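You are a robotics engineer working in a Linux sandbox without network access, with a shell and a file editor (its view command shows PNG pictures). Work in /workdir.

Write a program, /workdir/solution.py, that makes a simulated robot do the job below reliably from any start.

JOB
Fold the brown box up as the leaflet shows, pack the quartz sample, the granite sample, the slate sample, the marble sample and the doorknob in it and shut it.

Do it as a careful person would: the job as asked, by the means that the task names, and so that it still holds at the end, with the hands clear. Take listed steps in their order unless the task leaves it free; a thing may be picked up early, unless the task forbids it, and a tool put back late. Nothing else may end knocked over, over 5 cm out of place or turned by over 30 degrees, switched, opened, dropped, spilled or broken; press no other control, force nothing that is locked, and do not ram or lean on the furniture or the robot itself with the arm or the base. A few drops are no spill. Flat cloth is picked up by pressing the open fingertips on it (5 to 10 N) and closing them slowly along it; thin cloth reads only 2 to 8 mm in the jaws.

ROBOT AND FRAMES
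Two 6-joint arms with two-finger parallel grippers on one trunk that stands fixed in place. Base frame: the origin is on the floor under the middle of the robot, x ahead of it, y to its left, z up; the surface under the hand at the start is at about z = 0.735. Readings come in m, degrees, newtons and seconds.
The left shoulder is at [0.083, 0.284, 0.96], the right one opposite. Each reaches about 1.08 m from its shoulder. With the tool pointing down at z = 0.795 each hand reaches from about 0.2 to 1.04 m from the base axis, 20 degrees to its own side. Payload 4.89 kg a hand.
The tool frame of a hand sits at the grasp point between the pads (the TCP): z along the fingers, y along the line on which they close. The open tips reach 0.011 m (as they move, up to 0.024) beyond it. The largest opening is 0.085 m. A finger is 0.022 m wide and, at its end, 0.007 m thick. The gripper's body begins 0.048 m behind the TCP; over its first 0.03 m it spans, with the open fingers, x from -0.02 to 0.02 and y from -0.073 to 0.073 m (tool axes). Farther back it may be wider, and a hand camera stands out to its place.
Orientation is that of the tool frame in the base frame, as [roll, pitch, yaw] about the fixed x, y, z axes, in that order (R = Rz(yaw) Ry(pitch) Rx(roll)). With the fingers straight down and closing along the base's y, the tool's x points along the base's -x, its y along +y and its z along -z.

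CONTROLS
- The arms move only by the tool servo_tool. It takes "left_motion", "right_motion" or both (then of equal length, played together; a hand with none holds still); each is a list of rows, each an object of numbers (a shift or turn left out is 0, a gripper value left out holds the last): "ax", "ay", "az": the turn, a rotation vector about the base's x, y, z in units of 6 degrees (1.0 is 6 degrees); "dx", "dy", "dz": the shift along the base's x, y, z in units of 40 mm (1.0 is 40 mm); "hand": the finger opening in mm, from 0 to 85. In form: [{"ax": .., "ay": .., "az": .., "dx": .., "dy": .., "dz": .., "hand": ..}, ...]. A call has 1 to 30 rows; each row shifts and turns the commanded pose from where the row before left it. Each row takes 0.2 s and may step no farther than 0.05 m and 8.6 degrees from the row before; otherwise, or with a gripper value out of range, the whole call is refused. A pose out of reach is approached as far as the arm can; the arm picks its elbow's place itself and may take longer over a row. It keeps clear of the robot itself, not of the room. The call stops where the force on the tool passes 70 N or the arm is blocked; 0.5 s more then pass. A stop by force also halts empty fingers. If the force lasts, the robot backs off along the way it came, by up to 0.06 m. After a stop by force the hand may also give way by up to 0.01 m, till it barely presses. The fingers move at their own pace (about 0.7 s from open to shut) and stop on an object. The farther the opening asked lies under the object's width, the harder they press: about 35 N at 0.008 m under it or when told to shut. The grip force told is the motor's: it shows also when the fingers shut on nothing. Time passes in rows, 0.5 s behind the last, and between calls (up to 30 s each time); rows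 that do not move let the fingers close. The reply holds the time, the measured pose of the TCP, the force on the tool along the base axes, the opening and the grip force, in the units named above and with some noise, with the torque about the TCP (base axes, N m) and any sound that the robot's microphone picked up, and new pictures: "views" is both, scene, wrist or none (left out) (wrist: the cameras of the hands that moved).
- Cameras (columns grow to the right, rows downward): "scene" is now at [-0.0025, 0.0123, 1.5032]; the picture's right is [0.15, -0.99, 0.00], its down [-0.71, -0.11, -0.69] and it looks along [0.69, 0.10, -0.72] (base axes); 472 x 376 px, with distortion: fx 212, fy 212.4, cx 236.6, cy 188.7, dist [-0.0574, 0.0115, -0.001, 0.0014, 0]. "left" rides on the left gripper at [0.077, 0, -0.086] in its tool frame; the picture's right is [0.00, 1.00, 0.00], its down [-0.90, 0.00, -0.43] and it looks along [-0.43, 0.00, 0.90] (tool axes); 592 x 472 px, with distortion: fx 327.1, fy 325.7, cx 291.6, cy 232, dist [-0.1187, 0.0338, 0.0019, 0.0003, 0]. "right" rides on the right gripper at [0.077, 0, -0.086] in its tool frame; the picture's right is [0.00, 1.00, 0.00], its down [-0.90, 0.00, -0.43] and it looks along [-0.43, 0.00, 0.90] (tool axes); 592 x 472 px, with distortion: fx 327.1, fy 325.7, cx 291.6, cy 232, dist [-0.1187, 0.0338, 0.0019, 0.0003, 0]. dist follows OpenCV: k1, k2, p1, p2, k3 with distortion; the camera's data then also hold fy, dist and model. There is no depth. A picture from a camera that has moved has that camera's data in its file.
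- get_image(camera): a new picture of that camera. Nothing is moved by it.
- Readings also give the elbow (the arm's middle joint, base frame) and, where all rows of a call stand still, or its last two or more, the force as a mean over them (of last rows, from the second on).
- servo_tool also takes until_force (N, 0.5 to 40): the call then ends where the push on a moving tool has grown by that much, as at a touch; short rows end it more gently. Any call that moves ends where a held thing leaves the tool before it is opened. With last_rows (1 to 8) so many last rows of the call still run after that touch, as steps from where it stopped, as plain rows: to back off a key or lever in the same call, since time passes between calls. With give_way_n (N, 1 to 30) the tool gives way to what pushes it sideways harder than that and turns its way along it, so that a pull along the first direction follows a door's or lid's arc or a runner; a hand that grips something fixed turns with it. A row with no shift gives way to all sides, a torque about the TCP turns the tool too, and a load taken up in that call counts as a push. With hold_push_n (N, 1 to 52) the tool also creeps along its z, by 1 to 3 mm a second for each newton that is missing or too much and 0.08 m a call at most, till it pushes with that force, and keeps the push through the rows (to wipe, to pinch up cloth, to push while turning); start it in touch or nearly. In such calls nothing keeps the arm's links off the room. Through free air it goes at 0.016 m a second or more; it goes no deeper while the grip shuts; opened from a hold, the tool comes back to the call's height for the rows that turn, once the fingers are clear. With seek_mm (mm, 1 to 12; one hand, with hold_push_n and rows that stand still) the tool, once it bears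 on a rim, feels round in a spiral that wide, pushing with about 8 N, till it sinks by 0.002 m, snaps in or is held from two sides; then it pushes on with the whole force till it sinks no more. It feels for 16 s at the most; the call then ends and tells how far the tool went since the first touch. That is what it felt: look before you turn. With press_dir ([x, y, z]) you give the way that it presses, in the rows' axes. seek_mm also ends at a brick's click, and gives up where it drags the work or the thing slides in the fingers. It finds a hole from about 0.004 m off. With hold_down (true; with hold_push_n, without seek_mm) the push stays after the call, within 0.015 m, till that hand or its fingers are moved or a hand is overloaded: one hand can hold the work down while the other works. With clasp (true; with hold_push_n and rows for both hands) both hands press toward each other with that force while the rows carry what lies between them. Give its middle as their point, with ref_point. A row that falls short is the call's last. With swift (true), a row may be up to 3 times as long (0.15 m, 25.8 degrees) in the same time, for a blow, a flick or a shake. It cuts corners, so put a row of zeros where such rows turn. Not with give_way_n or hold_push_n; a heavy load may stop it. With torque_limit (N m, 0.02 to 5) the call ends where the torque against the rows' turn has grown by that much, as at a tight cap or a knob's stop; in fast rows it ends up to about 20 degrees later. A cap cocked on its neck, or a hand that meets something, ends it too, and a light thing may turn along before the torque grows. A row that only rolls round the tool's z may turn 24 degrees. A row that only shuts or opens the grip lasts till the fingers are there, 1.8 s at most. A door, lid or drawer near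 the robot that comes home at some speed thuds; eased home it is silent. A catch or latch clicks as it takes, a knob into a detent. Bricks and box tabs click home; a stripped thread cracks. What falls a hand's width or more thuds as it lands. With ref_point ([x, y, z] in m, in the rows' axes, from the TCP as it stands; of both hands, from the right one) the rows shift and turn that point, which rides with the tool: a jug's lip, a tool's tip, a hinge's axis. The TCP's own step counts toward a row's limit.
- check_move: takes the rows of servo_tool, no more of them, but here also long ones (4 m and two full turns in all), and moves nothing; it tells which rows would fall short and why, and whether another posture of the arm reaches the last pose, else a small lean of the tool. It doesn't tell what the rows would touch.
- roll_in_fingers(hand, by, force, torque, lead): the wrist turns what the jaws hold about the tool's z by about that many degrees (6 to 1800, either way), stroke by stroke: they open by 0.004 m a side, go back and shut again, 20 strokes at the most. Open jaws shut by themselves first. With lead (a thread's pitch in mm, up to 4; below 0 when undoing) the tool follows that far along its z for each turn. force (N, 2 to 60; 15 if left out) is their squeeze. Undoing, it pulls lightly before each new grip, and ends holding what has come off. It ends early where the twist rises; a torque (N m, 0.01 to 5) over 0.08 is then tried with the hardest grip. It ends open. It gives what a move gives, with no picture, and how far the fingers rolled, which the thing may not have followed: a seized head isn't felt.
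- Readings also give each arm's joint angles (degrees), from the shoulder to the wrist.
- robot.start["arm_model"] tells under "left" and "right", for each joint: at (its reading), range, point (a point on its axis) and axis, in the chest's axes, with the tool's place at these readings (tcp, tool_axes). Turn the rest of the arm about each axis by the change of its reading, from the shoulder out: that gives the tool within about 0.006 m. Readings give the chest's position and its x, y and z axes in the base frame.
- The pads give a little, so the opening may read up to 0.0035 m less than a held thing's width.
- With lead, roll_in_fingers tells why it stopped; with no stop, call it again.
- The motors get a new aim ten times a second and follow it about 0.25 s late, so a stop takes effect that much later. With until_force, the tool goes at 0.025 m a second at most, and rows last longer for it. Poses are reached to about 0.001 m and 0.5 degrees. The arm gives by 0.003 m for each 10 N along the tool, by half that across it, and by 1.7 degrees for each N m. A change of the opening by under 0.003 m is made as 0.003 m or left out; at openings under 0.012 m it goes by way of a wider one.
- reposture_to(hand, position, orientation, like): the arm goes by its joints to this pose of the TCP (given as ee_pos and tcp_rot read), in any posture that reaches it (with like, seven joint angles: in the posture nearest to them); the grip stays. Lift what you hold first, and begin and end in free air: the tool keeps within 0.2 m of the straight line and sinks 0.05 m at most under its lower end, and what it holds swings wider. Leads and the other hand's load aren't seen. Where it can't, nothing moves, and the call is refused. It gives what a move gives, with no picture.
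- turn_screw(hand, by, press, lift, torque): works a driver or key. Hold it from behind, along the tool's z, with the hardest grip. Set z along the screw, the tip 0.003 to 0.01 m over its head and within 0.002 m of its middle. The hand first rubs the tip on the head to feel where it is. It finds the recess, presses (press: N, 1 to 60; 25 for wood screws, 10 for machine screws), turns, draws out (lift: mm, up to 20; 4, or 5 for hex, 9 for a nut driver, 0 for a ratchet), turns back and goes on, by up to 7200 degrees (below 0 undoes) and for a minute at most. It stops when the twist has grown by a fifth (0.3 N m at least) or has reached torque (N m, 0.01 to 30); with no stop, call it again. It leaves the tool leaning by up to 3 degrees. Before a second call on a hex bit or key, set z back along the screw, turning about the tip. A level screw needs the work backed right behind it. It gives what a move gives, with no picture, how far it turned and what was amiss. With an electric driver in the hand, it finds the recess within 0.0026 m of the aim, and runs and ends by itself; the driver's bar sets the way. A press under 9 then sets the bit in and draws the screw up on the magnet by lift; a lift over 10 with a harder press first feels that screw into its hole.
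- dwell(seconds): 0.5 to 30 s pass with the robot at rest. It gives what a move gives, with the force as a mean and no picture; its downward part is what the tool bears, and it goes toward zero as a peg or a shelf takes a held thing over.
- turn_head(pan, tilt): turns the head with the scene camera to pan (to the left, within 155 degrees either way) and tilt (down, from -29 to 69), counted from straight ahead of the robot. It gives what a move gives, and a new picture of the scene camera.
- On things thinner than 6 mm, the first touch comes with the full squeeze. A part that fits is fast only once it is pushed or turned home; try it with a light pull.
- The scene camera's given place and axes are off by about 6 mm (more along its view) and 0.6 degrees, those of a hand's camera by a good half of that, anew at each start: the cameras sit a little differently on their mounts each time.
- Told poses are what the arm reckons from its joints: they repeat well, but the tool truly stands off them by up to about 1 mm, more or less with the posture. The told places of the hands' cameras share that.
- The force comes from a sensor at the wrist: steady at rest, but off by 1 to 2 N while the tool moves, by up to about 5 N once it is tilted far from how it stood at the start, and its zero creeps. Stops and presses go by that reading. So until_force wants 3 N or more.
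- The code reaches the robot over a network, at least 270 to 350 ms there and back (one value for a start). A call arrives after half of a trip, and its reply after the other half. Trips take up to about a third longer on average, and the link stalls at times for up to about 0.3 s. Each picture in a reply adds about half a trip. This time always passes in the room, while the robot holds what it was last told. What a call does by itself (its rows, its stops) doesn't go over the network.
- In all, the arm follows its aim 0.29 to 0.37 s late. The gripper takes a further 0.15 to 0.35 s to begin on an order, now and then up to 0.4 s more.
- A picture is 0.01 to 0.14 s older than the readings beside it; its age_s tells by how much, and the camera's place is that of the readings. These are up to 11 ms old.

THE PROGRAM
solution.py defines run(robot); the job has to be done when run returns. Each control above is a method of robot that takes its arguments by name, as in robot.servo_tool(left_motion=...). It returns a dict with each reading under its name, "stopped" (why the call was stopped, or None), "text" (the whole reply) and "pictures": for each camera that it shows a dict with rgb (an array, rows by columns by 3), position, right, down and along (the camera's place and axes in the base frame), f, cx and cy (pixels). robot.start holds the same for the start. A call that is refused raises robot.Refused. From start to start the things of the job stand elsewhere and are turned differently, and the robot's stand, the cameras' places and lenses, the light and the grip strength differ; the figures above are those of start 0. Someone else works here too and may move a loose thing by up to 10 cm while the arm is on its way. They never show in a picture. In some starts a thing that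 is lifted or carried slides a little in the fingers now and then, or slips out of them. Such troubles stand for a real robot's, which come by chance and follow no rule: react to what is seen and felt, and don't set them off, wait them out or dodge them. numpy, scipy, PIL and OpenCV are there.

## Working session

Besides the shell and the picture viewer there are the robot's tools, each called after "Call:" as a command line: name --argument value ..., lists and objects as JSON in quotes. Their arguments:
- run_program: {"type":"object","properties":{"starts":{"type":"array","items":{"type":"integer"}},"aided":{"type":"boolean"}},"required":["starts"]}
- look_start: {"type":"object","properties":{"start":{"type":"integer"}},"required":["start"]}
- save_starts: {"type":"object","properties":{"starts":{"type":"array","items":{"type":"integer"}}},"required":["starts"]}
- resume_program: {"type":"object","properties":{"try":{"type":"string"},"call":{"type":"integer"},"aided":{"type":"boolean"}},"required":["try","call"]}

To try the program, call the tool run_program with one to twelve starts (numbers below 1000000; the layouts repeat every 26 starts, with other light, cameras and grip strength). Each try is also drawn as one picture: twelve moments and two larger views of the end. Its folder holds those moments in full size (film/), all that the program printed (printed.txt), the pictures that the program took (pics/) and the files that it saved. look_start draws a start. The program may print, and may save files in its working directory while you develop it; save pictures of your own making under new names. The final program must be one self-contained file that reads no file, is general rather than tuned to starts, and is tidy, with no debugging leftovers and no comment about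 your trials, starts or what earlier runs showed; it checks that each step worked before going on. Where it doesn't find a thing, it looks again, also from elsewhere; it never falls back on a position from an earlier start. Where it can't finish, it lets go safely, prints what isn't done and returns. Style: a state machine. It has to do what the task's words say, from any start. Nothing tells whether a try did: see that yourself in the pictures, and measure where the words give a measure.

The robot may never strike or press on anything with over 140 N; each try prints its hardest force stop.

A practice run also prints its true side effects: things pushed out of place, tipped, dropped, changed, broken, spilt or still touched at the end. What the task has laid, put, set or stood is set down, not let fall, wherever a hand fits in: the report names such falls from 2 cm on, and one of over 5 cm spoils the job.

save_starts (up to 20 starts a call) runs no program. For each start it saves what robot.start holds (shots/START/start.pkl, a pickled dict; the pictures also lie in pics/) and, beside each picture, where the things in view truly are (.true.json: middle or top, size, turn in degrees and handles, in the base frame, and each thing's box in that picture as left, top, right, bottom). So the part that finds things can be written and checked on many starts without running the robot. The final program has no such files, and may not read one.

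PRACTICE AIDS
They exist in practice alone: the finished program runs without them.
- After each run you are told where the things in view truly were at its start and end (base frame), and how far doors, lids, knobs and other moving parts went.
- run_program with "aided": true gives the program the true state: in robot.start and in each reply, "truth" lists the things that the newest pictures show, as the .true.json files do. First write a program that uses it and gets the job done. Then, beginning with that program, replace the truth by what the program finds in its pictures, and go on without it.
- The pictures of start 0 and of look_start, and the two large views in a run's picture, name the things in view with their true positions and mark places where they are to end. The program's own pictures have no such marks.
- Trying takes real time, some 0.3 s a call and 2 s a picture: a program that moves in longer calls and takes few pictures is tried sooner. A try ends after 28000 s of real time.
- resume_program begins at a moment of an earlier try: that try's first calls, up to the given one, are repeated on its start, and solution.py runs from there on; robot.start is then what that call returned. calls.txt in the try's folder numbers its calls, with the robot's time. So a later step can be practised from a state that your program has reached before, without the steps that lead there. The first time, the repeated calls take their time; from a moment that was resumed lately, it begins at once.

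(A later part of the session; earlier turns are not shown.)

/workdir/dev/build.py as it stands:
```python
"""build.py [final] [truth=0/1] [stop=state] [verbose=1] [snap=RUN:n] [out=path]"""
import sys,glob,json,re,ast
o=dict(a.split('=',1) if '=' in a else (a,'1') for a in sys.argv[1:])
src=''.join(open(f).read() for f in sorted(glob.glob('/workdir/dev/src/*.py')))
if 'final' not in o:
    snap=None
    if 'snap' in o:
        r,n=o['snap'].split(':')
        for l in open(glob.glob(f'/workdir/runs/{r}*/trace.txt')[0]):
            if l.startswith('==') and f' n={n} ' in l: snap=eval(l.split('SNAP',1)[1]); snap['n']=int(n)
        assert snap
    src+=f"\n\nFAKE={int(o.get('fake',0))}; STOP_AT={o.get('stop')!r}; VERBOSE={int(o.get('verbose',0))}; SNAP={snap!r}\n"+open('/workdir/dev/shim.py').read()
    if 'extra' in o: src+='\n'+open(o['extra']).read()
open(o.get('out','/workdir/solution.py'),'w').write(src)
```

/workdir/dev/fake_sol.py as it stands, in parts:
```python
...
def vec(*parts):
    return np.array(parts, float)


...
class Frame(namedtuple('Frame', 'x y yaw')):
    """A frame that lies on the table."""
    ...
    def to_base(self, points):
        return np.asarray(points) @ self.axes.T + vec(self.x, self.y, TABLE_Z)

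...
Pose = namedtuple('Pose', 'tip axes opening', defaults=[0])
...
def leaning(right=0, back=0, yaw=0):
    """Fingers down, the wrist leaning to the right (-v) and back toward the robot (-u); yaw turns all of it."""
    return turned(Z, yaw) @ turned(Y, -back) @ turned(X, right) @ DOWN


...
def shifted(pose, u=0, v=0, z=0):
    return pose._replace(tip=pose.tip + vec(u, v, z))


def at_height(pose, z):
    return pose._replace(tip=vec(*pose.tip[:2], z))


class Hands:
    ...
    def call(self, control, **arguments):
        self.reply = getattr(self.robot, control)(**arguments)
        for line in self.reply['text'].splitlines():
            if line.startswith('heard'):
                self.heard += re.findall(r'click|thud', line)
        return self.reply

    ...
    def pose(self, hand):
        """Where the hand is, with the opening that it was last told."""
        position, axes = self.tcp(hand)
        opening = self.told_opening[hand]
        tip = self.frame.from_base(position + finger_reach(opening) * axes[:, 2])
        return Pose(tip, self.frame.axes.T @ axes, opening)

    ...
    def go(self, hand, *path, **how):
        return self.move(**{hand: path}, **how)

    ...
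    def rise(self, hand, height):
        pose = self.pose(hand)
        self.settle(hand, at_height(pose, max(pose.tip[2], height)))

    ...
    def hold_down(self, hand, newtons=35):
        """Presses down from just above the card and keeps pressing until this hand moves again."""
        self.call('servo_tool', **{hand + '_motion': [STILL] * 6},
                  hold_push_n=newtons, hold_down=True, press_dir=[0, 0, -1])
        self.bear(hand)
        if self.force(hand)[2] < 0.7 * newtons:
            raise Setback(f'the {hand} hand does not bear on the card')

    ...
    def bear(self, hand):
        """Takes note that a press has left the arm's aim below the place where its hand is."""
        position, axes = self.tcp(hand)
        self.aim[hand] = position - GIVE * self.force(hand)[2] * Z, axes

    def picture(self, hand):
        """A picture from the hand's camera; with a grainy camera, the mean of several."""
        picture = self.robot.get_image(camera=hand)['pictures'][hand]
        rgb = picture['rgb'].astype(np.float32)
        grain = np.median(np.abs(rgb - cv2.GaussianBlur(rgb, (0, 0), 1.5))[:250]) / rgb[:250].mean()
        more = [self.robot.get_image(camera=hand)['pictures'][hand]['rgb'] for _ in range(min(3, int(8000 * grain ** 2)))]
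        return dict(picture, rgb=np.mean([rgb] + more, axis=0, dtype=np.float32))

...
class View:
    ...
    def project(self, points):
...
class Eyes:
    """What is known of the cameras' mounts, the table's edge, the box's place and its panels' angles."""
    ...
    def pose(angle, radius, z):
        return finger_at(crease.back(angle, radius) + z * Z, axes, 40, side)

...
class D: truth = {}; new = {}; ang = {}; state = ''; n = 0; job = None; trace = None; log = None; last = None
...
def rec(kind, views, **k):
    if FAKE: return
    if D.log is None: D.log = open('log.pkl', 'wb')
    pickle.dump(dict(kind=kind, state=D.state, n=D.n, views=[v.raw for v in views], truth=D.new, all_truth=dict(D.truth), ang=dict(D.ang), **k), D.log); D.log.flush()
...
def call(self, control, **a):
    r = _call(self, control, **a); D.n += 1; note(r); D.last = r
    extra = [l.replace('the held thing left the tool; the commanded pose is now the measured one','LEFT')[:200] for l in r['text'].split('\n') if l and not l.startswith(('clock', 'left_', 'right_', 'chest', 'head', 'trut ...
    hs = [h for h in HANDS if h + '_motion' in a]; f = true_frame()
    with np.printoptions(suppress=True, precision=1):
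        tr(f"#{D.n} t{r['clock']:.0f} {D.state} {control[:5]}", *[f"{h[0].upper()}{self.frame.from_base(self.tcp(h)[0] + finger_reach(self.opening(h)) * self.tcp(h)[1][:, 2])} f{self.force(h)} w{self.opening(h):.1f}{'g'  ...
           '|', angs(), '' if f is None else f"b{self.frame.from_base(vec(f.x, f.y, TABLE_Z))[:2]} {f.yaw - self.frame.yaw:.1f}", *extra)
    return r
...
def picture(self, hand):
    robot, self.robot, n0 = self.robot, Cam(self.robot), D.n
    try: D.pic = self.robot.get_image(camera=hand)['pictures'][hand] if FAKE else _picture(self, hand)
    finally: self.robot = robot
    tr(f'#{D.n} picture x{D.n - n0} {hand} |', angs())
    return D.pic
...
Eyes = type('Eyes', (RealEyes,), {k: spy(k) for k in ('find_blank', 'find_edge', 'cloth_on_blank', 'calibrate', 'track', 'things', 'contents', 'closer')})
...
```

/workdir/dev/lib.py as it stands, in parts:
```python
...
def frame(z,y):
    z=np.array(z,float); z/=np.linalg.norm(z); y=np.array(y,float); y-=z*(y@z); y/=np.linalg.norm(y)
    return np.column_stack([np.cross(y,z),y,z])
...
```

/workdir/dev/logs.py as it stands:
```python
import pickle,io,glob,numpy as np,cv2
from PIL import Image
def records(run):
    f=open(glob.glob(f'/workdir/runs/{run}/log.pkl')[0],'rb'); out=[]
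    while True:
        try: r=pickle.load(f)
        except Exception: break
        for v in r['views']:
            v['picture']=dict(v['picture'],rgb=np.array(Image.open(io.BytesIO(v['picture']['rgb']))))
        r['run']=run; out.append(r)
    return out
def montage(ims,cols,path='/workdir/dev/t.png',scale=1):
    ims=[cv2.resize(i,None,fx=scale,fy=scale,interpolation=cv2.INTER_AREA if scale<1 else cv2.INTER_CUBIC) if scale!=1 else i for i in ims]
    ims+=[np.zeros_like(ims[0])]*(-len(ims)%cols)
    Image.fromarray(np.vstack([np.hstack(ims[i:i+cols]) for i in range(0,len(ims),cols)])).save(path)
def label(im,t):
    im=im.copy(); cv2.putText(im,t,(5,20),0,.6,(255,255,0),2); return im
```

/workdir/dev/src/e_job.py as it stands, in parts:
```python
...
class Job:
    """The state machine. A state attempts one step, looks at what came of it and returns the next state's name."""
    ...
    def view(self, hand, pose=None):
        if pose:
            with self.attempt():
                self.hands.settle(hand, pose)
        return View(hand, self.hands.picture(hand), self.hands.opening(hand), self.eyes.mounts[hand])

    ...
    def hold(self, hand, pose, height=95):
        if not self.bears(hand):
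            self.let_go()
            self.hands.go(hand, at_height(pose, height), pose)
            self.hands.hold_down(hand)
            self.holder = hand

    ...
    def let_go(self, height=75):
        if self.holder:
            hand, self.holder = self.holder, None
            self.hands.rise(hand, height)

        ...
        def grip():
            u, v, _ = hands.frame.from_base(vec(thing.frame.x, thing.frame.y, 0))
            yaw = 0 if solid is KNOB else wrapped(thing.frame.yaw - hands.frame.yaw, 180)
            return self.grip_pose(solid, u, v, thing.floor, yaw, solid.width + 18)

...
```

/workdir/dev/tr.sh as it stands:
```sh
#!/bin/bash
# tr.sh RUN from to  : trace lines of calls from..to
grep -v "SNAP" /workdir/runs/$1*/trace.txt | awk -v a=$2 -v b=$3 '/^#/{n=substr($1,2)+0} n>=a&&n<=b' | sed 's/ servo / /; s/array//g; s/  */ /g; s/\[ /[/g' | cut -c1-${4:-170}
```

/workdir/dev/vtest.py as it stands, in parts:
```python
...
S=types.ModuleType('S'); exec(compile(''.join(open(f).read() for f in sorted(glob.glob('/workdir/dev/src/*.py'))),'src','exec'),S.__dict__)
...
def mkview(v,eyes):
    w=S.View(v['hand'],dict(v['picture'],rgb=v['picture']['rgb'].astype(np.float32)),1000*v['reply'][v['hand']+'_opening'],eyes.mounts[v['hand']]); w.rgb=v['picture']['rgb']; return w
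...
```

Call:
run_program --starts '[5,10,24,22]' --aided true

```text
start 5: the program ran to its end; ended at 113 s after 43 calls; force stops 0; side effects: none; picture: runs/033_start5/film.png
truly, at the start (base frame, m): brown box middle [0.794, 0.19, 0.738], turned -8.0 degrees; quartz sample middle [0.72, -0.141, 0.753], turned -90.0 degrees; brown box inside top [0.794, 0.192, 0.74], turned -8.0 degrees; granite sample middle [0.72, -0.073, 0.753], turned -90.0 degrees; slate sample middle [0.806, -0.141, 0.753], turned -90.0 degrees; marble sample middle [0.806, -0.073, 0.753], turned -90.0 degrees; doorknob middle [0.882, -0.107, 0.754], turned -90.0 degrees; brown box left side middle [0.694, 0.205, 0.737], turned to 0.1 degrees (shut 90.0, open 0.0); brown box left front ear middle [0.679, 0.099, 0.737], turned to 0.1 degrees (shut 90.0, open 0.0); brown box left back ear middle [0.71, 0.309, 0.737], turned to -0.0 degrees (shut 90.0, open 0.0); blue swatch board middle [0.8, -0.107, 0.739], turned -90.0 degrees; brown box front wall middle [0.779, 0.086, 0.738], turned to -0.1 degrees (shut 90.0, open 0.0); brown box wall top middle [0.775, 0.059, 0.738], turned to -0.0 degrees (shut 90.0, open 0.0); brown box inner wall middle [0.771, 0.032, 0.738], turned to -0.0 degrees (shut 90.0, open 0.0); brown box back wall middle [0.809, 0.295, 0.738], turned to -0.2 degrees (shut 90.0, open 0.0); brown box left lid wing middle [0.734, 0.411, 0.737], turned to 0.0 degrees (shut 90.0, open 0.0)
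truly, at the end (base frame, m): brown box middle [0.651, 0.174, 0.737], turned -3.0 degrees; quartz sample middle [0.72, -0.141, 0.753], turned -90.0 degrees; brown box inside top [0.651, 0.175, 0.738], turned -3.0 degrees; granite sample middle [0.72, -0.073, 0.753], turned -90.0 degrees; slate sample middle [0.806, -0.141, 0.753], turned -90.0 degrees; marble sample middle [0.806, -0.073, 0.753], turned -90.0 degrees; doorknob middle [0.882, -0.107, 0.754], turned -90.0 degrees; blue swatch board middle [0.8, -0.107, 0.739], turned -90.0 degrees; brown box inner wall middle [0.644, 0.014, 0.737], turned to -0.0 degrees (shut 90.0, open 0.0); brown box back wall middle [0.656, 0.279, 0.737], turned to -0.0 degrees (shut 90.0, open 0.0); brown box wall top middle [0.646, 0.041, 0.737], turned to 0.1 degrees (shut 90.0, open 0.0); brown box right back ear middle [0.756, 0.274, 0.737], turned to 1.0 degrees (shut 90.0, open 0.0); brown box right side middle [0.752, 0.169, 0.737], turned to 1.1 degrees (shut 90.0, open 0.0); brown box left back ear middle [0.556, 0.283, 0.737], turned to -0.0 degrees (shut 90.0, open 0.0); brown box left side middle [0.551, 0.178, 0.737], turned to 0.4 degrees (shut 90.0, open 0.0); brown box front wall middle [0.647, 0.068, 0.736], turned to -0.0 degrees (shut 90.0, open 0.0)
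truly, parts that move: brown box left side turns from 90 (shut) to 0 (open) degrees: 0.1 at the start, 0.1 to 0.4 on the way, 0.4 at the end; brown box left front ear turns from 90 (shut) to 0 (open) degrees: 0.1 at the start, 0.1 to 0.2 on the way, 0.2 at the end; brown box left back ear turns from 90 (shut) to 0 (open) degrees: -0 at the start, -0 to -0 on the way, -0 at the end; brown box front wall turns from 90 (shut) to 0 (open) degrees: -0.1 at the start, -0.1 to 0.2 on the way, -0 at the end; brown box wall top turns from 90 (shut) to 0 (open) degrees: -0 at the start, -0 to 0.1 on the way, 0.1 at the end; brown box inner wall turns from 90 (shut) to 0 (open) degrees: -0 at the start, -0 to -0 on the way, -0 at the end; brown box back wall turns from 90 (shut) to 0 (open) degrees: -0.2 at the start, -0.3 to 0.7 on the way, -0 at the end; brown box left lid wing turns from 90 (shut) to 0 (open) degrees: 0 at the start, 0 to 0 on the way, 0 at the end
END t112 n43  {'place_blank': 4, 'free_blank': 2}

start 10: the program ran to its end; ended at 242 s after 103 calls; force stops 2, the hardest at 70 N; side effects: child tee was pushed out of place; picture: runs/033_start10/film.png
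truly, at the start (base frame, m): brown box middle [0.869, 0.236, 0.738], turned -5.0 degrees; quartz sample middle [0.77, -0.091, 0.753], turned -90.0 degrees; brown box inside top [0.869, 0.237, 0.74], turned -5.0 degrees; granite sample middle [0.77, -0.023, 0.753], turned -90.0 degrees; slate sample middle [0.856, -0.091, 0.753], turned -90.0 degrees; marble sample middle [0.856, -0.023, 0.753], turned -90.0 degrees; doorknob middle [0.932, -0.057, 0.754], turned -90.0 degrees; brown box left side middle [0.768, 0.245, 0.737], turned to 0.2 degrees (shut 90.0, open 0.0); brown box left back ear middle [0.779, 0.35, 0.738], turned to -0.0 degrees (shut 90.0, open 0.0); brown box left front ear middle [0.759, 0.138, 0.737], turned to 0.5 degrees (shut 90.0, open 0.0); brown box left lid wing middle [0.798, 0.453, 0.737], turned to 0.0 degrees (shut 90.0, open 0.0); brown box back wall middle [0.879, 0.341, 0.739], turned to -0.7 degrees (shut 90.0, open 0.0); brown box front wall middle [0.859, 0.13, 0.738], turned to 0.3 degrees (shut 90.0, open 0.0); brown box wall top middle [0.856, 0.103, 0.737], turned to 0.0 degrees (shut 90.0, open 0.0); brown box inner wall middle [0.854, 0.076, 0.737], turned to 0.0 degrees (shut 90.0, open 0.0); blue swatch board middle [0.85, -0.057, 0.739], turned -90.0 degrees
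truly, at the end (base frame, m): brown box middle [0.698, 0.223, 0.737], turned -1.0 degrees; quartz sample middle [0.77, -0.091, 0.753], turned -90.0 degrees; brown box inside top [0.699, 0.225, 0.738], turned -1.0 degrees; granite sample middle [0.77, -0.023, 0.753], turned -90.0 degrees; slate sample middle [0.856, -0.091, 0.753], turned -90.0 degrees; marble sample middle [0.856, -0.023, 0.753], turned -90.0 degrees; doorknob middle [0.932, -0.057, 0.754], turned -90.0 degrees; blue swatch board middle [0.85, -0.057, 0.739], turned -90.0 degrees; brown box inner wall middle [0.695, 0.063, 0.737], turned to 0.4 degrees (shut 90.0, open 0.0); brown box back wall middle [0.7, 0.329, 0.737], turned to -0.0 degrees (shut 90.0, open 0.0); brown box right back ear middle [0.8, 0.327, 0.743], turned to 1.1 degrees (shut 90.0, open 0.0); brown box wall top middle [0.696, 0.09, 0.737], turned to 0.7 degrees (shut 90.0, open 0.0); brown box right side middle [0.798, 0.221, 0.742], turned to 13.4 degrees (shut 90.0, open 0.0); brown box left back ear middle [0.6, 0.33, 0.737], turned to 0.1 degrees (shut 90.0, open 0.0); brown box left side middle [0.598, 0.225, 0.737], turned to 0.6 degrees (shut 90.0, open 0.0); brown box front wall middle [0.696, 0.118, 0.736], turned to 0.0 degrees (shut 90.0, open 0.0)
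truly, parts that move: brown box left side turns from 90 (shut) to 0 (open) degrees: 0.2 at the start, 0.2 to 2 on the way, 0.6 at the end; brown box left back ear turns from 90 (shut) to 0 (open) degrees: -0 at the start, -0 to 0.5 on the way, 0.1 at the end; brown box left front ear turns from 90 (shut) to 0 (open) degrees: 0.5 at the start, 0.5 to 1.1 on the way, 0.8 at the end; brown box left lid wing turns from 90 (shut) to 0 (open) degrees: 0 at the start, 0 to 0.2 on the way, 0.2 at the end; brown box back wall turns from 90 (shut) to 0 (open) degrees: -0.7 at the start, -2 to 4.4 on the way, -0 at the end; brown box front wall turns from 90 (shut) to 0 (open) degrees: 0.3 at the start, -0 to 1.1 on the way, 0 at the end; brown box wall top turns from 90 (shut) to 0 (open) degrees: 0 at the start, 0 to 0.7 on the way, 0.7 at the end; brown box inner wall turns from 90 (shut) to 0 (open) degrees: 0 at the start, 0 to 0.4 on the way, 0.4 at the end
END t241 n103 fs=13 {'place_blank': 8, 'free_blank': 5}

start 24: the program ran to its end; ended at 221 s after 83 calls; force stops 0; side effects: child tee was pushed out of place; picture: runs/033_start24/film.png
truly, at the start (base frame, m): brown box middle [0.698, 0.205, 0.737], turned -31.0 degrees; quartz sample middle [0.647, -0.171, 0.753], turned -82.0 degrees; brown box inside top [0.698, 0.206, 0.738], turned -31.0 degrees; granite sample middle [0.637, -0.104, 0.753], turned -82.0 degrees; slate sample middle [0.732, -0.159, 0.753], turned -82.0 degrees; marble sample middle [0.722, -0.091, 0.753], turned -82.0 degrees; doorknob middle [0.802, -0.114, 0.754], turned -82.0 degrees; brown box left front ear middle [0.556, 0.163, 0.737], turned to 0.0 degrees (shut 90.0, open 0.0); brown box left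 side middle [0.611, 0.256, 0.737], turned to 0.1 degrees (shut 90.0, open 0.0); blue swatch board middle [0.721, -0.126, 0.739], turned -82.0 degrees; brown box front wall middle [0.644, 0.114, 0.737], turned to -0.0 degrees (shut 90.0, open 0.0); brown box wall top middle [0.63, 0.09, 0.737], turned to 0.0 degrees (shut 90.0, open 0.0); brown box inner wall middle [0.616, 0.067, 0.737], turned to 0.0 degrees (shut 90.0, open 0.0); brown box left back ear middle [0.665, 0.346, 0.737], turned to 0.0 degrees (shut 90.0, open 0.0); brown box back wall middle [0.751, 0.296, 0.737], turned to 0.5 degrees (shut 90.0, open 0.0); brown box right front ear middle [0.73, 0.061, 0.737], turned to -0.0 degrees (shut 90.0, open 0.0)
truly, at the end (base frame, m): brown box middle [0.568, 0.304, 0.737], turned -44.0 degrees; quartz sample middle [0.647, -0.171, 0.753], turned -82.0 degrees; brown box inside top [0.57, 0.305, 0.739], turned -44.0 degrees; granite sample middle [0.637, -0.104, 0.753], turned -82.0 degrees; slate sample middle [0.732, -0.159, 0.753], turned -82.0 degrees; marble sample middle [0.722, -0.091, 0.753], turned -82.0 degrees; doorknob middle [0.802, -0.114, 0.754], turned -82.0 degrees; blue swatch board middle [0.721, -0.126, 0.739], turned -82.0 degrees; brown box back wall middle [0.642, 0.38, 0.738], turned to -0.3 degrees (shut 90.0, open 0.0); brown box right back ear middle [0.714, 0.31, 0.739], turned to 0.1 degrees (shut 90.0, open 0.0); brown box right side middle [0.641, 0.234, 0.738], turned to 0.1 degrees (shut 90.0, open 0.0); brown box left back ear middle [0.569, 0.449, 0.737], turned to 0.2 degrees (shut 90.0, open 0.0); brown box left side middle [0.496, 0.373, 0.736], turned to 0.4 degrees (shut 90.0, open 0.0); brown box lid middle [0.711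, 0.453, 0.738], turned to -0.3 degrees (shut 90.0, open 0.0); brown box front wall middle [0.495, 0.227, 0.736], turned to -1.2 degrees (shut 90.0, open 0.0); brown box right lid wing middle [0.779, 0.392, 0.739], turned to 0.0 degrees (shut 90.0, open 0.0)
truly, parts that move: brown box left front ear turns from 90 (shut) to 0 (open) degrees: 0 at the start, 0 to 0.3 on the way, 0.3 at the end; brown box left side turns from 90 (shut) to 0 (open) degrees: 0.1 at the start, 0.1 to 0.4 on the way, 0.4 at the end; brown box front wall turns from 90 (shut) to 0 (open) degrees: -0 at the start, -2.3 to 0.4 on the way, -1.2 at the end; brown box wall top turns from 90 (shut) to 0 (open) degrees: 0 at the start, 0 to 0.7 on the way, 0.6 at the end; brown box inner wall turns from 90 (shut) to 0 (open) degrees: 0 at the start, 0 to 0 on the way, 0 at the end; brown box left back ear turns from 90 (shut) to 0 (open) degrees: 0 at the start, 0 to 0.2 on the way, 0.2 at the end; brown box back wall turns from 90 (shut) to 0 (open) degrees: 0.5 at the start, -3.5 to 1.1 on the way, -0.3 at the end; brown box right front ear turns from 90 (shut) to 0 (open) degrees: -0 at the start, -0 to 0.3 on the way, 0.3 at the end
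Could not free_blank: it does not come right.
Not done: free_blank; place_blank; calibrate; fold_far_side; fold_near_side; fold_front_ears; square_sides; raise_front; roll_front; lock_front; shift_box; fold_back_ears; raise_back; hold_lid; fold_wings; fold_flap; free_lid; pack; swing_lid; shut_lid; slide_back.
END t221 n83  {'place_blank': 6, 'free_blank': 6}

start 22: the program ran to its end; ended at 217 s after 99 calls; force stops 0; side effects: child tee was pushed out of place; picture: runs/033_start22/film.png
truly, at the start (base frame, m): brown box middle [0.815, 0.239, 0.738], turned -11.0 degrees; quartz sample middle [0.715, -0.111, 0.753], turned -84.0 degrees; brown box inside top [0.816, 0.241, 0.74], turned -11.0 degrees; granite sample middle [0.708, -0.044, 0.753], turned -84.0 degrees; slate sample middle [0.801, -0.102, 0.753], turned -84.0 degrees; marble sample middle [0.794, -0.034, 0.753], turned -84.0 degrees; doorknob middle [0.873, -0.06, 0.754], turned -84.0 degrees; brown box left side middle [0.717, 0.259, 0.737], turned to 0.2 degrees (shut 90.0, open 0.0); brown box left back ear middle [0.737, 0.362, 0.739], turned to -0.0 degrees (shut 90.0, open 0.0); brown box left front ear middle [0.696, 0.154, 0.737], turned to 0.6 degrees (shut 90.0, open 0.0); brown box left lid wing middle [0.768, 0.462, 0.737], turned to -0.0 degrees (shut 90.0, open 0.0); brown box back wall middle [0.836, 0.343, 0.739], turned to -0.9 degrees (shut 90.0, open 0.0); brown box front wall middle [0.795, 0.135, 0.737], turned to 0.4 degrees (shut 90.0, open 0.0); brown box lid middle [0.856, 0.442, 0.738], turned to -0.3 degrees (shut 90.0, open 0.0); brown box wall top middle [0.789, 0.109, 0.737], turned to 0.1 degrees (shut 90.0, open 0.0); brown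 box inner wall middle [0.784, 0.082, 0.737], turned to 0.1 degrees (shut 90.0, open 0.0)
truly, at the end (base frame, m): brown box middle [0.694, 0.293, 0.738], turned -34.0 degrees; quartz sample middle [0.715, -0.111, 0.753], turned -84.0 degrees; brown box inside top [0.695, 0.295, 0.739], turned -34.0 degrees; granite sample middle [0.708, -0.044, 0.753], turned -84.0 degrees; slate sample middle [0.801, -0.102, 0.753], turned -84.0 degrees; marble sample middle [0.794, -0.034, 0.753], turned -84.0 degrees; doorknob middle [0.873, -0.06, 0.754], turned -84.0 degrees; blue swatch board middle [0.791, -0.069, 0.739], turned -84.0 degrees; brown box back wall middle [0.754, 0.381, 0.738], turned to 1.1 degrees (shut 90.0, open 0.0); brown box right side middle [0.777, 0.236, 0.741], turned to 1.8 degrees (shut 90.0, open 0.0); brown box right back ear middle [0.837, 0.323, 0.741], turned to 1.0 degrees (shut 90.0, open 0.0); brown box left side middle [0.611, 0.35, 0.737], turned to 0.8 degrees (shut 90.0, open 0.0); brown box left back ear middle [0.671, 0.437, 0.737], turned to 0.5 degrees (shut 90.0, open 0.0); brown box lid middle [0.811, 0.463, 0.739], turned to -0.9 degrees (shut 90.0, open 0.0); brown box front wall middle [0.635, 0.206, 0.738], turned to -0.4 degrees (shut 90.0, open 0.0); brown box right lid wing middle [0.887, 0.415, 0.741], turned to 0.8 degrees (shut 90.0, open 0.0)
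truly, parts that move: brown box left side turns from 90 (shut) to 0 (open) degrees: 0.2 at the start, 0.2 to 1 on the way, 0.8 at the end; brown box left back ear turns from 90 (shut) to 0 (open) degrees: -0 at the start, -0 to 0.6 on the way, 0.5 at the end; brown box left front ear turns from 90 (shut) to 0 (open) degrees: 0.6 at the start, 0.6 to 1.7 on the way, 0.7 at the end; brown box left lid wing turns from 90 (shut) to 0 (open) degrees: -0 at the start, -0 to 0.8 on the way, 0.8 at the end; brown box back wall turns from 90 (shut) to 0 (open) degrees: -0.9 at the start, -3.5 to 22.9 on the way, 1.1 at the end; brown box front wall turns from 90 (shut) to 0 (open) degrees: 0.4 at the start, -0.7 to 1.8 on the way, -0.4 at the end; brown box lid turns from 90 (shut) to 0 (open) degrees: -0.3 at the start, -2.3 to 2.9 on the way, -0.9 at the end; brown box wall top turns from 90 (shut) to 0 (open) degrees: 0.1 at the start, 0.1 to 1.3 on the way, 1 at the end
Could not free_blank: it does not come right.
Not done: free_blank; place_blank; calibrate; fold_far_side; fold_near_side; fold_front_ears; square_sides; raise_front; roll_front; lock_front; shift_box; fold_back_ears; raise_back; hold_lid; fold_wings; fold_flap; free_lid; pack; swing_lid; shut_lid; slide_back.
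END t217 n99  {'place_blank': 6, 'free_blank': 6}
```

```bash
cd /workdir
for s in 24 10; do echo == $s; grep -v SNAP runs/033_start$s/trace.txt | grep -E "cloth_on|PRINT" | cut -c1-150; done; dev/tr.sh 033_start24 6 34 150; cat > dev/cl.py <<'E'
import sys; sys.path.insert(0,'/workdir/dev')
from vtest import *
ims=[]
for run in sys.argv[1:]:
    row=[]
    for r in [r for r in records(run) if r['kind']=='cloth_on_blank'][:6]:
        e=S.Eyes(); e.mounts=r['pre']['mounts']; v=mkview(r['views'][0],e); e.frame=S.Frame(*r['frame']); c=r['out']
        im=v.rgb.copy()
        if c is not None: cv2.circle(im,tuple(v.project(e.frame.to_base(S.vec(*c,3))).astype(int).tolist()),2,(255,0,0),-1)
        row.append(label(im[130:330,250:500],f"{run[9:]}:{r['n']}"))
    ims+=row+[row[0]*0]*(6-len(row))
montage(ims,6,scale=1.3)
E
python3 dev/cl.py 033_start5 033_start10 033_start22 033_start24
```

```text
== 24
   EYES cloth_on_blank [126. 234.] [] cpu 0.0
   EYES cloth_on_blank [126. 244.] [[0.964, 0.312, 0.762]] cpu 0.0
   EYES cloth_on_blank [106. 278.] [[0.954, 0.315, 0.76]] cpu 0.0
   EYES cloth_on_blank [106. 278.] [[0.945, 0.32, 0.759]] cpu 0.0
   EYES cloth_on_blank [106. 278.] [[0.922, 0.333, 0.758]] cpu 0.0
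   EYES cloth_on_blank [ 96. 282.] [[0.922, 0.332, 0.758]] cpu 0.0
PRINT Could not free_blank: it does not come right.
PRINT Not done: free_blank; place_blank; calibrate; fold_far_side; fold_near_side; fold_front_ears; square_sides; raise_front; roll_front; lock_front;
PRINT END t221 n83  {'place_blank': 6, 'free_blank': 6}
== 10
   EYES cloth_on_blank [126. 190.] [[1.066, 0.355, 0.768]] cpu 0.0
   EYES cloth_on_blank [138.  86.] [[1.069, 0.355, 0.766]] cpu 0.0
   EYES cloth_on_blank [138.  86.] [[1.072, 0.35, 0.764]] cpu 0.0
   EYES cloth_on_blank [140.  76.] [[1.063, 0.349, 0.762]] cpu 0.0
   EYES cloth_on_blank [132.  84.] [[1.063, 0.35, 0.762]] cpu 0.0
   EYES cloth_on_blank None [[1.055, 0.348, 0.76]] cpu 0.0
   EYES cloth_on_blank None [[1.055, 0.348, 0.76]] cpu 0.0
   EYES cloth_on_blank None [[1.055, 0.348, 0.76]] cpu 0.0
PRINT END t241 n103 fs=13 {'place_blank': 8, 'free_blank': 5}
#6 picture x1 left | 
 EYES calibrate True f0.38 [699.7 199.3 -30.3] err[1.8 -5.6 0.3] cpu 0.5
 EYES find_blank True f0.38 [699.7 199.3 -30.3] err[1.8 -5.6 0.3] cpu 1.0
 EYES find_edge True 554.1622165239062 cpu 0.0
 EYES cloth_on_blank [126. 234.] [] cpu 0.0
#7 t16 free_blank L[125.5 233.8 90.6] f[-1.2 1. 0.1] w0.0 | b[-4.2 3.8] -0.2
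#8 t20 free_blank R[-21. -14.4 10.3] f[-1.8 -0.3 1.7] w80.4 | b[-4.4 3.9] -0.2
#9 t22 free_blank R[-21. -14.2 9.5] f[-2.5 -4.1 35.5] w82.8g | b[-4.4 3.9] -0.2
#10 t26 free_blank L[126. 234.1 10.5] f[-1.5 1.1 2.4] w0.0 | b[-4.4 3.8] -0.3 stopped in row 2 (left hand): the force on the tool changed by as much a
#11 t30 free_blank L[167.8 235.8 7.2] f[-12.9 0.8 17.6] w0.0 | b[-1.4 3.3] -3.2
#12 t33 free_blank L[126.1 234.2 107. ] f[-0.9 0.9 0.1] w0.0 | b[-46.4 3.3] -3.2
#13 t35 free_blank R[-18.4 -15.1 84.2] f[-1.1 0.1 0.2] w80.8 | b[-1.4 3. ] -2.8 stopped in row 4 (right hand): LEFT
#14 t36 free_blank R[-18.7 -14.1 89.6] f[-1.6 0.2 0. ] w80.8 | b[0.9 3. ] -4.1
#15 t40 free_blank L[10.1 205. 7.4] f[-0.4 0.6 0.9] w0.0 R[10. -105.4 7.8] f[-0.6 0.8 2.5] w0.0 | b[0.7 2.6] -4.1
#16 t43 free_blank L[-26.9 205.6 4.3] f[2.3 -0.3 10.6] w0.0 R[-26.9 -104.9 7.3] f[3.3 0.2 8.5] w0.0 | b[-33.9 3.5] -3.5
#17 t45 free_blank L[6.6 204.8 75.7] f[-0.8 0.6 0.1] w0.0 | b[1.1 3.4] -3.4
#18 t47 free_blank R[5.7 -105.2 74.2] f[-0.6 0.1 -0.5] w0.0 | b[1. 3.] -3.7
#19 t49 place_blank R[147.7 -361.9 198.9] f[-0.2 -0. -0.5] w84.8 | b[1. 3.1] -3.7
#20 t52 place_blank L[17.6 60.3 249.9] f[-0.2 0.1 -0.5] w0.0 | b[0.9 3. ] -3.7
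#21 picture x1 left | 
 EYES calibrate True f0.38 [673.8 212.6 -33.8] err[2. -6.5 0.2] cpu 0.6
 EYES find_blank True f0.38 [673.8 212.6 -33.8] err[2. -6.5 0.2] cpu 1.2
 EYES find_edge True 553.1622165239062 cpu 0.0
 EYES cloth_on_blank [126. 244.] [[0.964, 0.312, 0.762]] cpu 0.0
#22 t56 free_blank L[125.8 244.7 90. ] f[-1. 1.4 0.6] w0.0 | b[-5.3 4.3] -0.3
#23 t59 free_blank R[-19.8 -15. 10.3] f[-1.8 -0.2 3.3] w80.1 | b[-5.1 4.6] -0.3
#24 t62 free_blank R[-20. -14.6 9.7] f[-1.5 -3.9 35.3] w82.8g | b[-5.1 4.6] -0.3
#25 t67 free_blank L[126.1 244.4 10.4] f[-1.4 0.8 2.2] w0.0 | b[-5. 4.8] -0.2 stopped in row 2 (left hand): the force on the tool changed by as much a
#26 t71 free_blank L[166.7 245. 7. ] f[-15.1 -2.4 18.6] w0.0 | b[0.5 4.7] -5.2
#27 t74 free_blank L[126.1 245.2 108. ] f[-0.8 0.8 0. ] w0.0 | b[-44.5 4.7] -5.2
#28 t75 free_blank R[-17. -14.5 82.8] f[-0.8 -0.8 -0.6] w79.2 | b[0.1 4.4] -5.3 stopped in row 4 (right hand): LEFT
#29 t76 free_blank R[-16.9 -13.3 90. ] f[-1.3 -0.6 -0.4] w79.2 | b[0.1 4.4] -5.3
#30 t80 free_blank L[10.4 205.4 7.1] f[-0.6 0.4 0.5] w0.0 R[10. -104.9 7.9] f[-0.7 0.5 2.5] w0.0 | b[-0. 4.4] -5.2
#31 t84 free_blank L[-26.6 205.5 4.2] f[1.6 1. 8.9] w0.0 R[-27.3 -104.6 7.4] f[4. -0.4 10.1] w0.0 | b[-35.3 4.4] -4.8
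#32 t85 free_blank L[7.1 204.7 74. ] f[-0.3 1. 0.2] w0.0 | b[-0.5 4.5] -4.8
#33 t87 free_blank R[6.4 -105.6 75.1] f[-0.7 -0.1 -0.5] w0.0 | b[-0.3 4.1] -5.3
#34 t90 place_blank R[195.7 -352.1 200.1] f[-0.7 0.3 -0.4] w85.2 | b[-0.3 4.1] -5.3
```

View /workdir/dev/t.png

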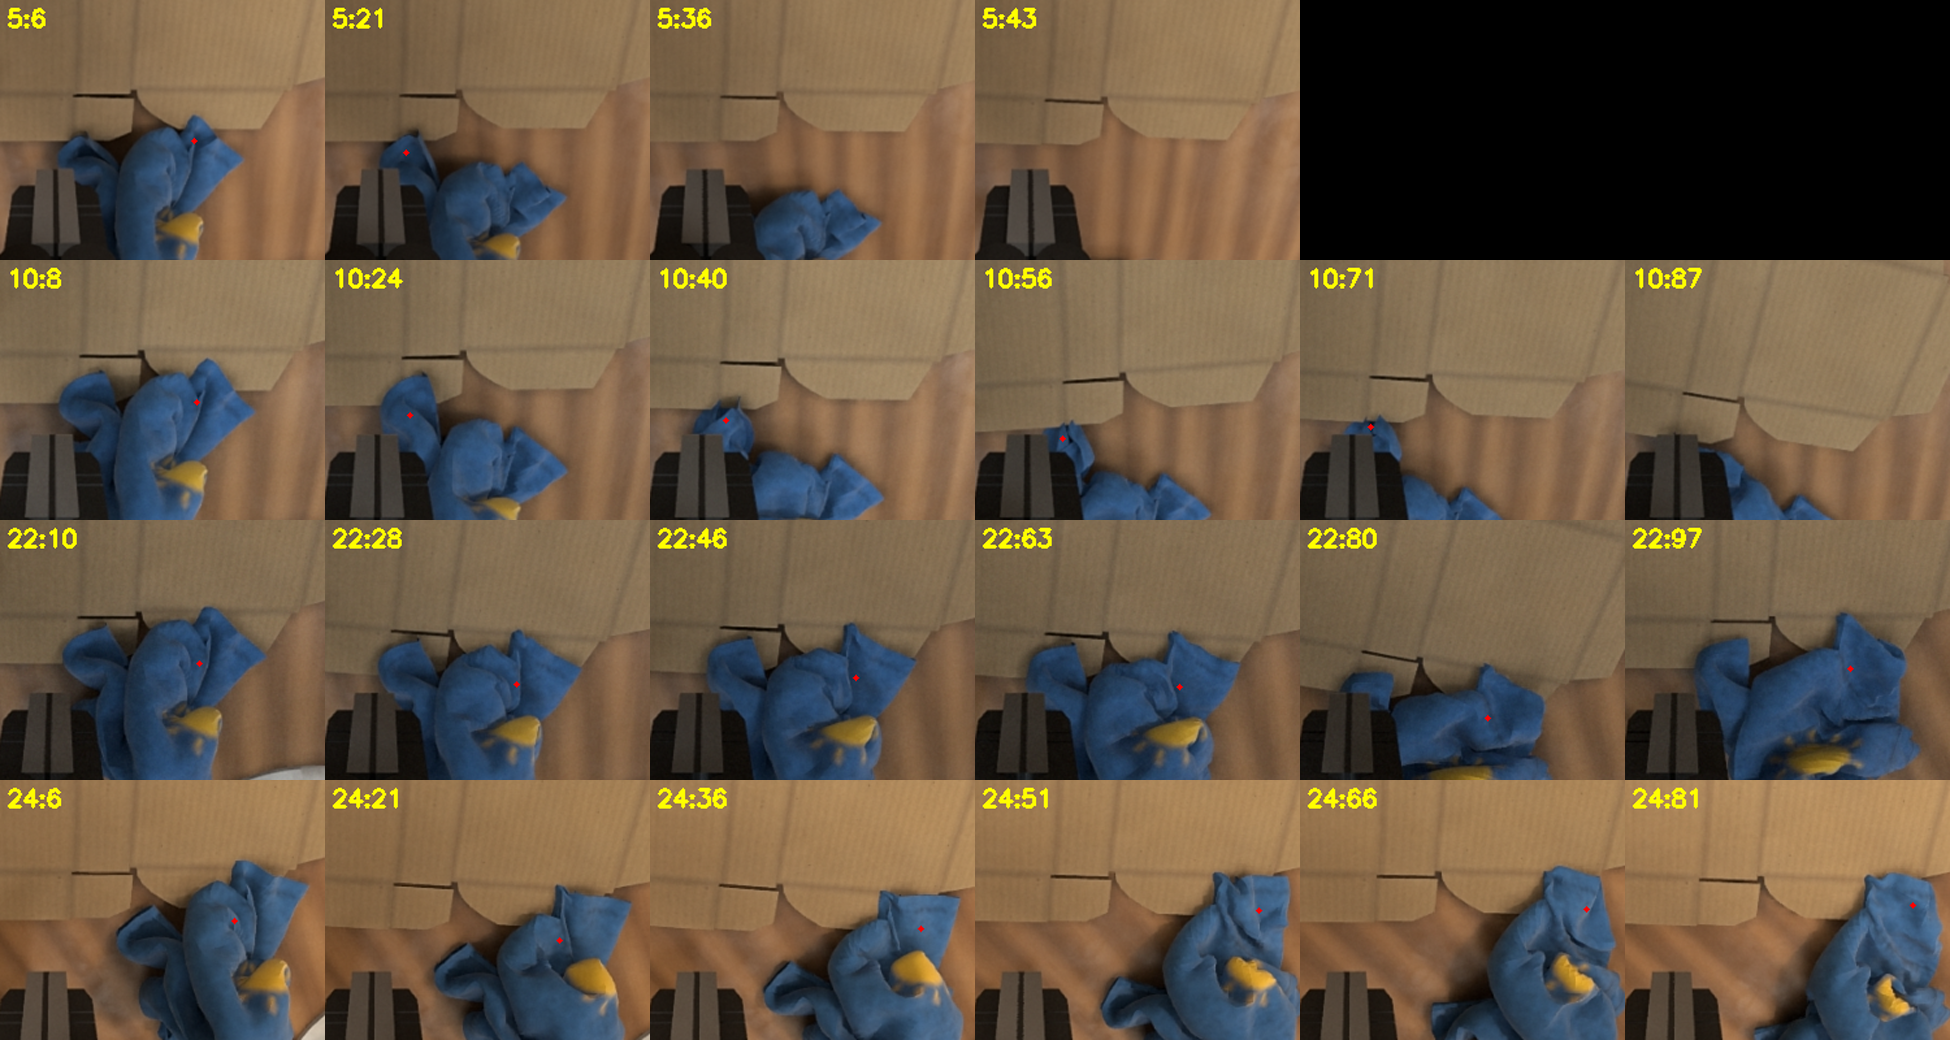

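```bash
cd /workdir; cat > dev/x1.py <<'E'
def free_blank(self):
    D.state='free_blank'; hands=self.hands
    def snap(p=None):
        v=self.view('left',p); rec('pic',[v])
    snap(Pose(vec(175,240,70),leaning(back=15),85))
    self.hold('right', Pose(vec(-50, 60, 9), leaning(back=40, yaw=50), 80))
    p=Pose(vec(124,255,70),leaning(back=25,yaw=10),60)
    hands.go('left',p)
    hands.go('left', at_height(p, 3), touch=5)
    hands.hold_down('left',10)
    hands.call('servo_tool',left_motion=[{'hand':float(w)} for w in (52,44,36,28,20,12,0,0,0,0)],hold_push_n=8,press_dir=[0,0,-1])
    hands.told_opening['left']=0; hands.bear('left')
    p=shifted(hands.pose('left'),z=2)
    for k in range(9):
        hands.go('left',shifted(p,u=6*k,v=3*k,z=k*1.0),step=3,rest=3,carrying=True)
    snap()
    hands.grip('left',40)
    hands.rise('left',70)
    snap(Pose(vec(175,240,70),leaning(back=15),85))
    self.let_go()
    raise Stop
Job.free_blank=free_blank
E
python3 dev/build.py snap=033_start24:6 extra=dev/x1.py; head -8 runs/033_start24/calls.txt
```

```text
1 0.2 s get_image
2 5.0 s servo_tool
3 5.4 s get_image
4 9.7 s servo_tool
5 12.1 s servo_tool
6 12.6 s get_image
7 16.4 s servo_tool
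8 19.7 s servo_tool
```

Call:
resume_program --try "033_start24" --call 6 --aided true

```text
start 24: the program ran to its end; ended at 69 s after 24 calls; force stops 0; side effects: child tee is still touched; picture: runs/034_start24/film.png
truly, at the start (base frame, m): brown box middle [0.698, 0.205, 0.737], turned -31.0 degrees; quartz sample middle [0.647, -0.171, 0.753], turned -82.0 degrees; brown box inside top [0.698, 0.206, 0.738], turned -31.0 degrees; granite sample middle [0.637, -0.104, 0.753], turned -82.0 degrees; slate sample middle [0.732, -0.159, 0.753], turned -82.0 degrees; marble sample middle [0.722, -0.091, 0.753], turned -82.0 degrees; doorknob middle [0.802, -0.114, 0.754], turned -82.0 degrees; brown box left front ear middle [0.556, 0.163, 0.737], turned to 0.0 degrees (shut 90.0, open 0.0); brown box left side middle [0.611, 0.256, 0.737], turned to 0.1 degrees (shut 90.0, open 0.0); blue swatch board middle [0.721, -0.126, 0.739], turned -82.0 degrees; brown box front wall middle [0.644, 0.114, 0.737], turned to -0.0 degrees (shut 90.0, open 0.0); brown box wall top middle [0.63, 0.09, 0.737], turned to 0.0 degrees (shut 90.0, open 0.0); brown box inner wall middle [0.616, 0.067, 0.737], turned to 0.0 degrees (shut 90.0, open 0.0); brown box left back ear middle [0.665, 0.346, 0.737], turned to 0.0 degrees (shut 90.0, open 0.0); brown box back wall middle [0.751, 0.296, 0.737], turned to 0.5 degrees (shut 90.0, open 0.0); brown box right front ear middle [0.73, 0.061, 0.737], turned to -0.0 degrees (shut 90.0, open 0.0)
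truly, at the end (base frame, m): brown box middle [0.698, 0.205, 0.736], turned -31.0 degrees; brown box inside top [0.699, 0.206, 0.738], turned -31.0 degrees; small blue t-shirt middle [0.989, 0.314, 0.76], its own corners (two of the hem, then the upper outer ends) [[0.879, 0.295, 0.738], [0.955, 0.26, 0.736], [1.039, 0.229, 0.736], [0.938, 0.409, 0.736]], the middle of its top edge [1.094, 0.324, 0.748], 24% lying open; brown box left side middle [0.612, 0.257, 0.736], turned to -0.0 degrees (shut 90.0, open 0.0); brown box back wall middle [0.752, 0.296, 0.737], turned to 0.9 degrees (shut 90.0, open 0.0); brown box left back ear middle [0.666, 0.347, 0.737], turned to 0.0 degrees (shut 90.0, open 0.0); brown box right lid wing middle [0.883, 0.338, 0.739], turned to -0.4 degrees (shut 90.0, open 0.0); brown box right back ear middle [0.838, 0.243, 0.737], turned to 0.0 degrees (shut 90.0, open 0.0); brown box right side middle [0.784, 0.153, 0.737], turned to 0.0 degrees (shut 90.0, open 0.0); brown box lid middle [0.804, 0.382, 0.739], turned to 0.5 degrees (shut 90.0, open 0.0); brown box left lid wing middle [0.728, 0.431, 0.739], turned to -0.0 degrees (shut 90.0, open 0.0); brown box front wall middle [0.644, 0.114, 0.736], turned to -0.0 degrees (shut 90.0, open 0.0); brown box left front ear middle [0.556, 0.165, 0.737], turned to 0.0 degrees (shut 90.0, open 0.0); brown box lid flap middle [0.854, 0.464, 0.741], turned to -0.0 degrees (shut 90.0, open 0.0); brown box wall top middle [0.629, 0.091, 0.737], turned to -0.0 degrees (shut 90.0, open 0.0); brown box inner wall middle [0.615, 0.068, 0.736], turned to -0.0 degrees (shut 90.0, open 0.0)
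truly, parts that move: brown box left front ear turns from 90 (shut) to 0 (open) degrees: 0 at the start, 0 to 0 on the way, 0 at the end; brown box left side turns from 90 (shut) to 0 (open) degrees: 0.1 at the start, 0 to 0.1 on the way, -0 at the end; brown box front wall turns from 90 (shut) to 0 (open) degrees: -0 at the start, -0 to -0 on the way, -0 at the end; brown box wall top turns from 90 (shut) to 0 (open) degrees: 0 at the start, 0 to 0 on the way, -0 at the end; brown box inner wall turns from 90 (shut) to 0 (open) degrees: 0 at the start, 0 to 0 on the way, -0 at the end; brown box left back ear turns from 90 (shut) to 0 (open) degrees: 0 at the start, 0 to 0 on the way, 0 at the end; brown box back wall turns from 90 (shut) to 0 (open) degrees: 0.5 at the start, 0.3 to 1.3 on the way, 0.9 at the end; brown box right front ear turns from 90 (shut) to 0 (open) degrees: -0 at the start, -0 to -0 on the way, -0 at the end
END t68 n30  {}
```

```bash
cd /workdir; dev/tr.sh 034_start24 6 34 170; cat > dev/pics.py <<'E'
import sys; sys.path.insert(0,'/workdir/dev')
from logs import *
ims=[label((255*(r['views'][0]['picture']['rgb']/255.)**.8).astype(np.uint8),f"{run[:3]}:{r['n']}") for run in sys.argv[1:] for r in records(run) if r['kind']=='pic']
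montage(ims,3,scale=1 if len(ims)<7 else .8)
E
python3 dev/pics.py 034_start24
```

```text
#7 t15 free_blank L[175. 239.9 70.1] f[-0.8 0.4 -0.1] w85.2 | b[-4.2 3.7] -0.1
#8 picture x1 left | 
#9 t20 free_blank R[-49.6 60. 11.4] f[-0.9 1.3 4. ] w80.4 | b[-4.8 3.7] -0.2
#10 t23 free_blank R[-49.9 60.1 10.6] f[-1.1 -2.7 33.7] w83.6g | b[-4.8 3.7] -0.2
#11 t26 free_blank L[124.2 254.5 70.1] f[-0.8 0.8 -1. ] w60.4 | b[-4.7 3.6] -0.2
#12 t30 free_blank L[123.8 254.7 16.4] f[-0. 1. 2.1] w60.4 | b[-4.7 3.7] -0.3 stopped in row 2 (left hand): the force on the tool changed by as much as was asked; the com
#13 t32 free_blank L[124.5 254.4 13.6] f[-1. -1.2 9.5] w61.2 | b[-4.7 3.7] -0.3
#14 t37 free_blank L[127.4 254. 13.1] f[2.4 -2.7 8.1] w6.8g | b[-4.5 3.9] -0.1
#15 t39 free_blank L[126.7 254.9 14.8] f[1.7 -1.3 2. ] w6.5g | b[-4.5 3.9] -0.1
#16 t41 free_blank L[131.3 258.3 14.7] f[-2. -0.8 1.9] w6.5g | b[-4.5 3.9] -0.1
#17 t43 free_blank L[137.3 261.5 15.2] f[-3.9 -1.8 0.5] w6.5g | b[-4.4 4.1] -0.1
#18 t45 free_blank L[142.1 264.2 15.6] f[-5.1 -1.8 0.1] w6.5g | b[-4.4 4. ] -0.3
#19 t48 free_blank L[147.7 267.1 16.3] f[-7.8 -2.3 -0.5] w6.0g | b[-4.3 3.9] -0.4
#20 t50 free_blank L[153.1 269.9 16.9] f[-7.6 -2.4 -1.1] w6.0g | b[-4.2 4. ] -0.6
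#21 t53 free_blank L[160.1 273.9 18.1] f[-4.3 -1.1 -0.8] w5.6g | b[-4.2 3.9] -0.6
#22 t55 free_blank L[166.1 276.5 18.5] f[-4.8 -1.4 -1.2] w5.3g | b[-4.2 4. ] -0.7
#23 t57 free_blank L[172.6 280. 20.4] f[-1.4 0.1 -1.4] w5.3g | b[-4.2 4. ] -0.6
#24 picture x1 left | 
#25 t60 free_blank L[172.1 280.1 21.9] f[-1.2 0.1 -1.6] w40.5 | b[-4.3 4.1] -0.6
#26 t62 free_blank L[169.7 282.2 67.1] f[0.1 0.3 -1.9] w40.5 | b[-4.3 4.1] -0.6
#27 t64 free_blank L[175.4 239.8 70.4] f[-0.9 0.5 -0.3] w85.2 | b[-4.3 4.1] -0.6
#28 picture x1 left | 
#29 t67 free_blank R[-49.6 58.5 69.7] f[-1. -0.3 0. ] w85.2 | b[-4.2 4. ] -0.6 stopped in row 3 (right hand): LEFT
#30 t68 free_blank R[-48.5 61.3 74.7] f[-1.3 -0. 0.2] w80.4 | b[-4.2 4. ] -0.7
PRINT END t68 n30 {}
```

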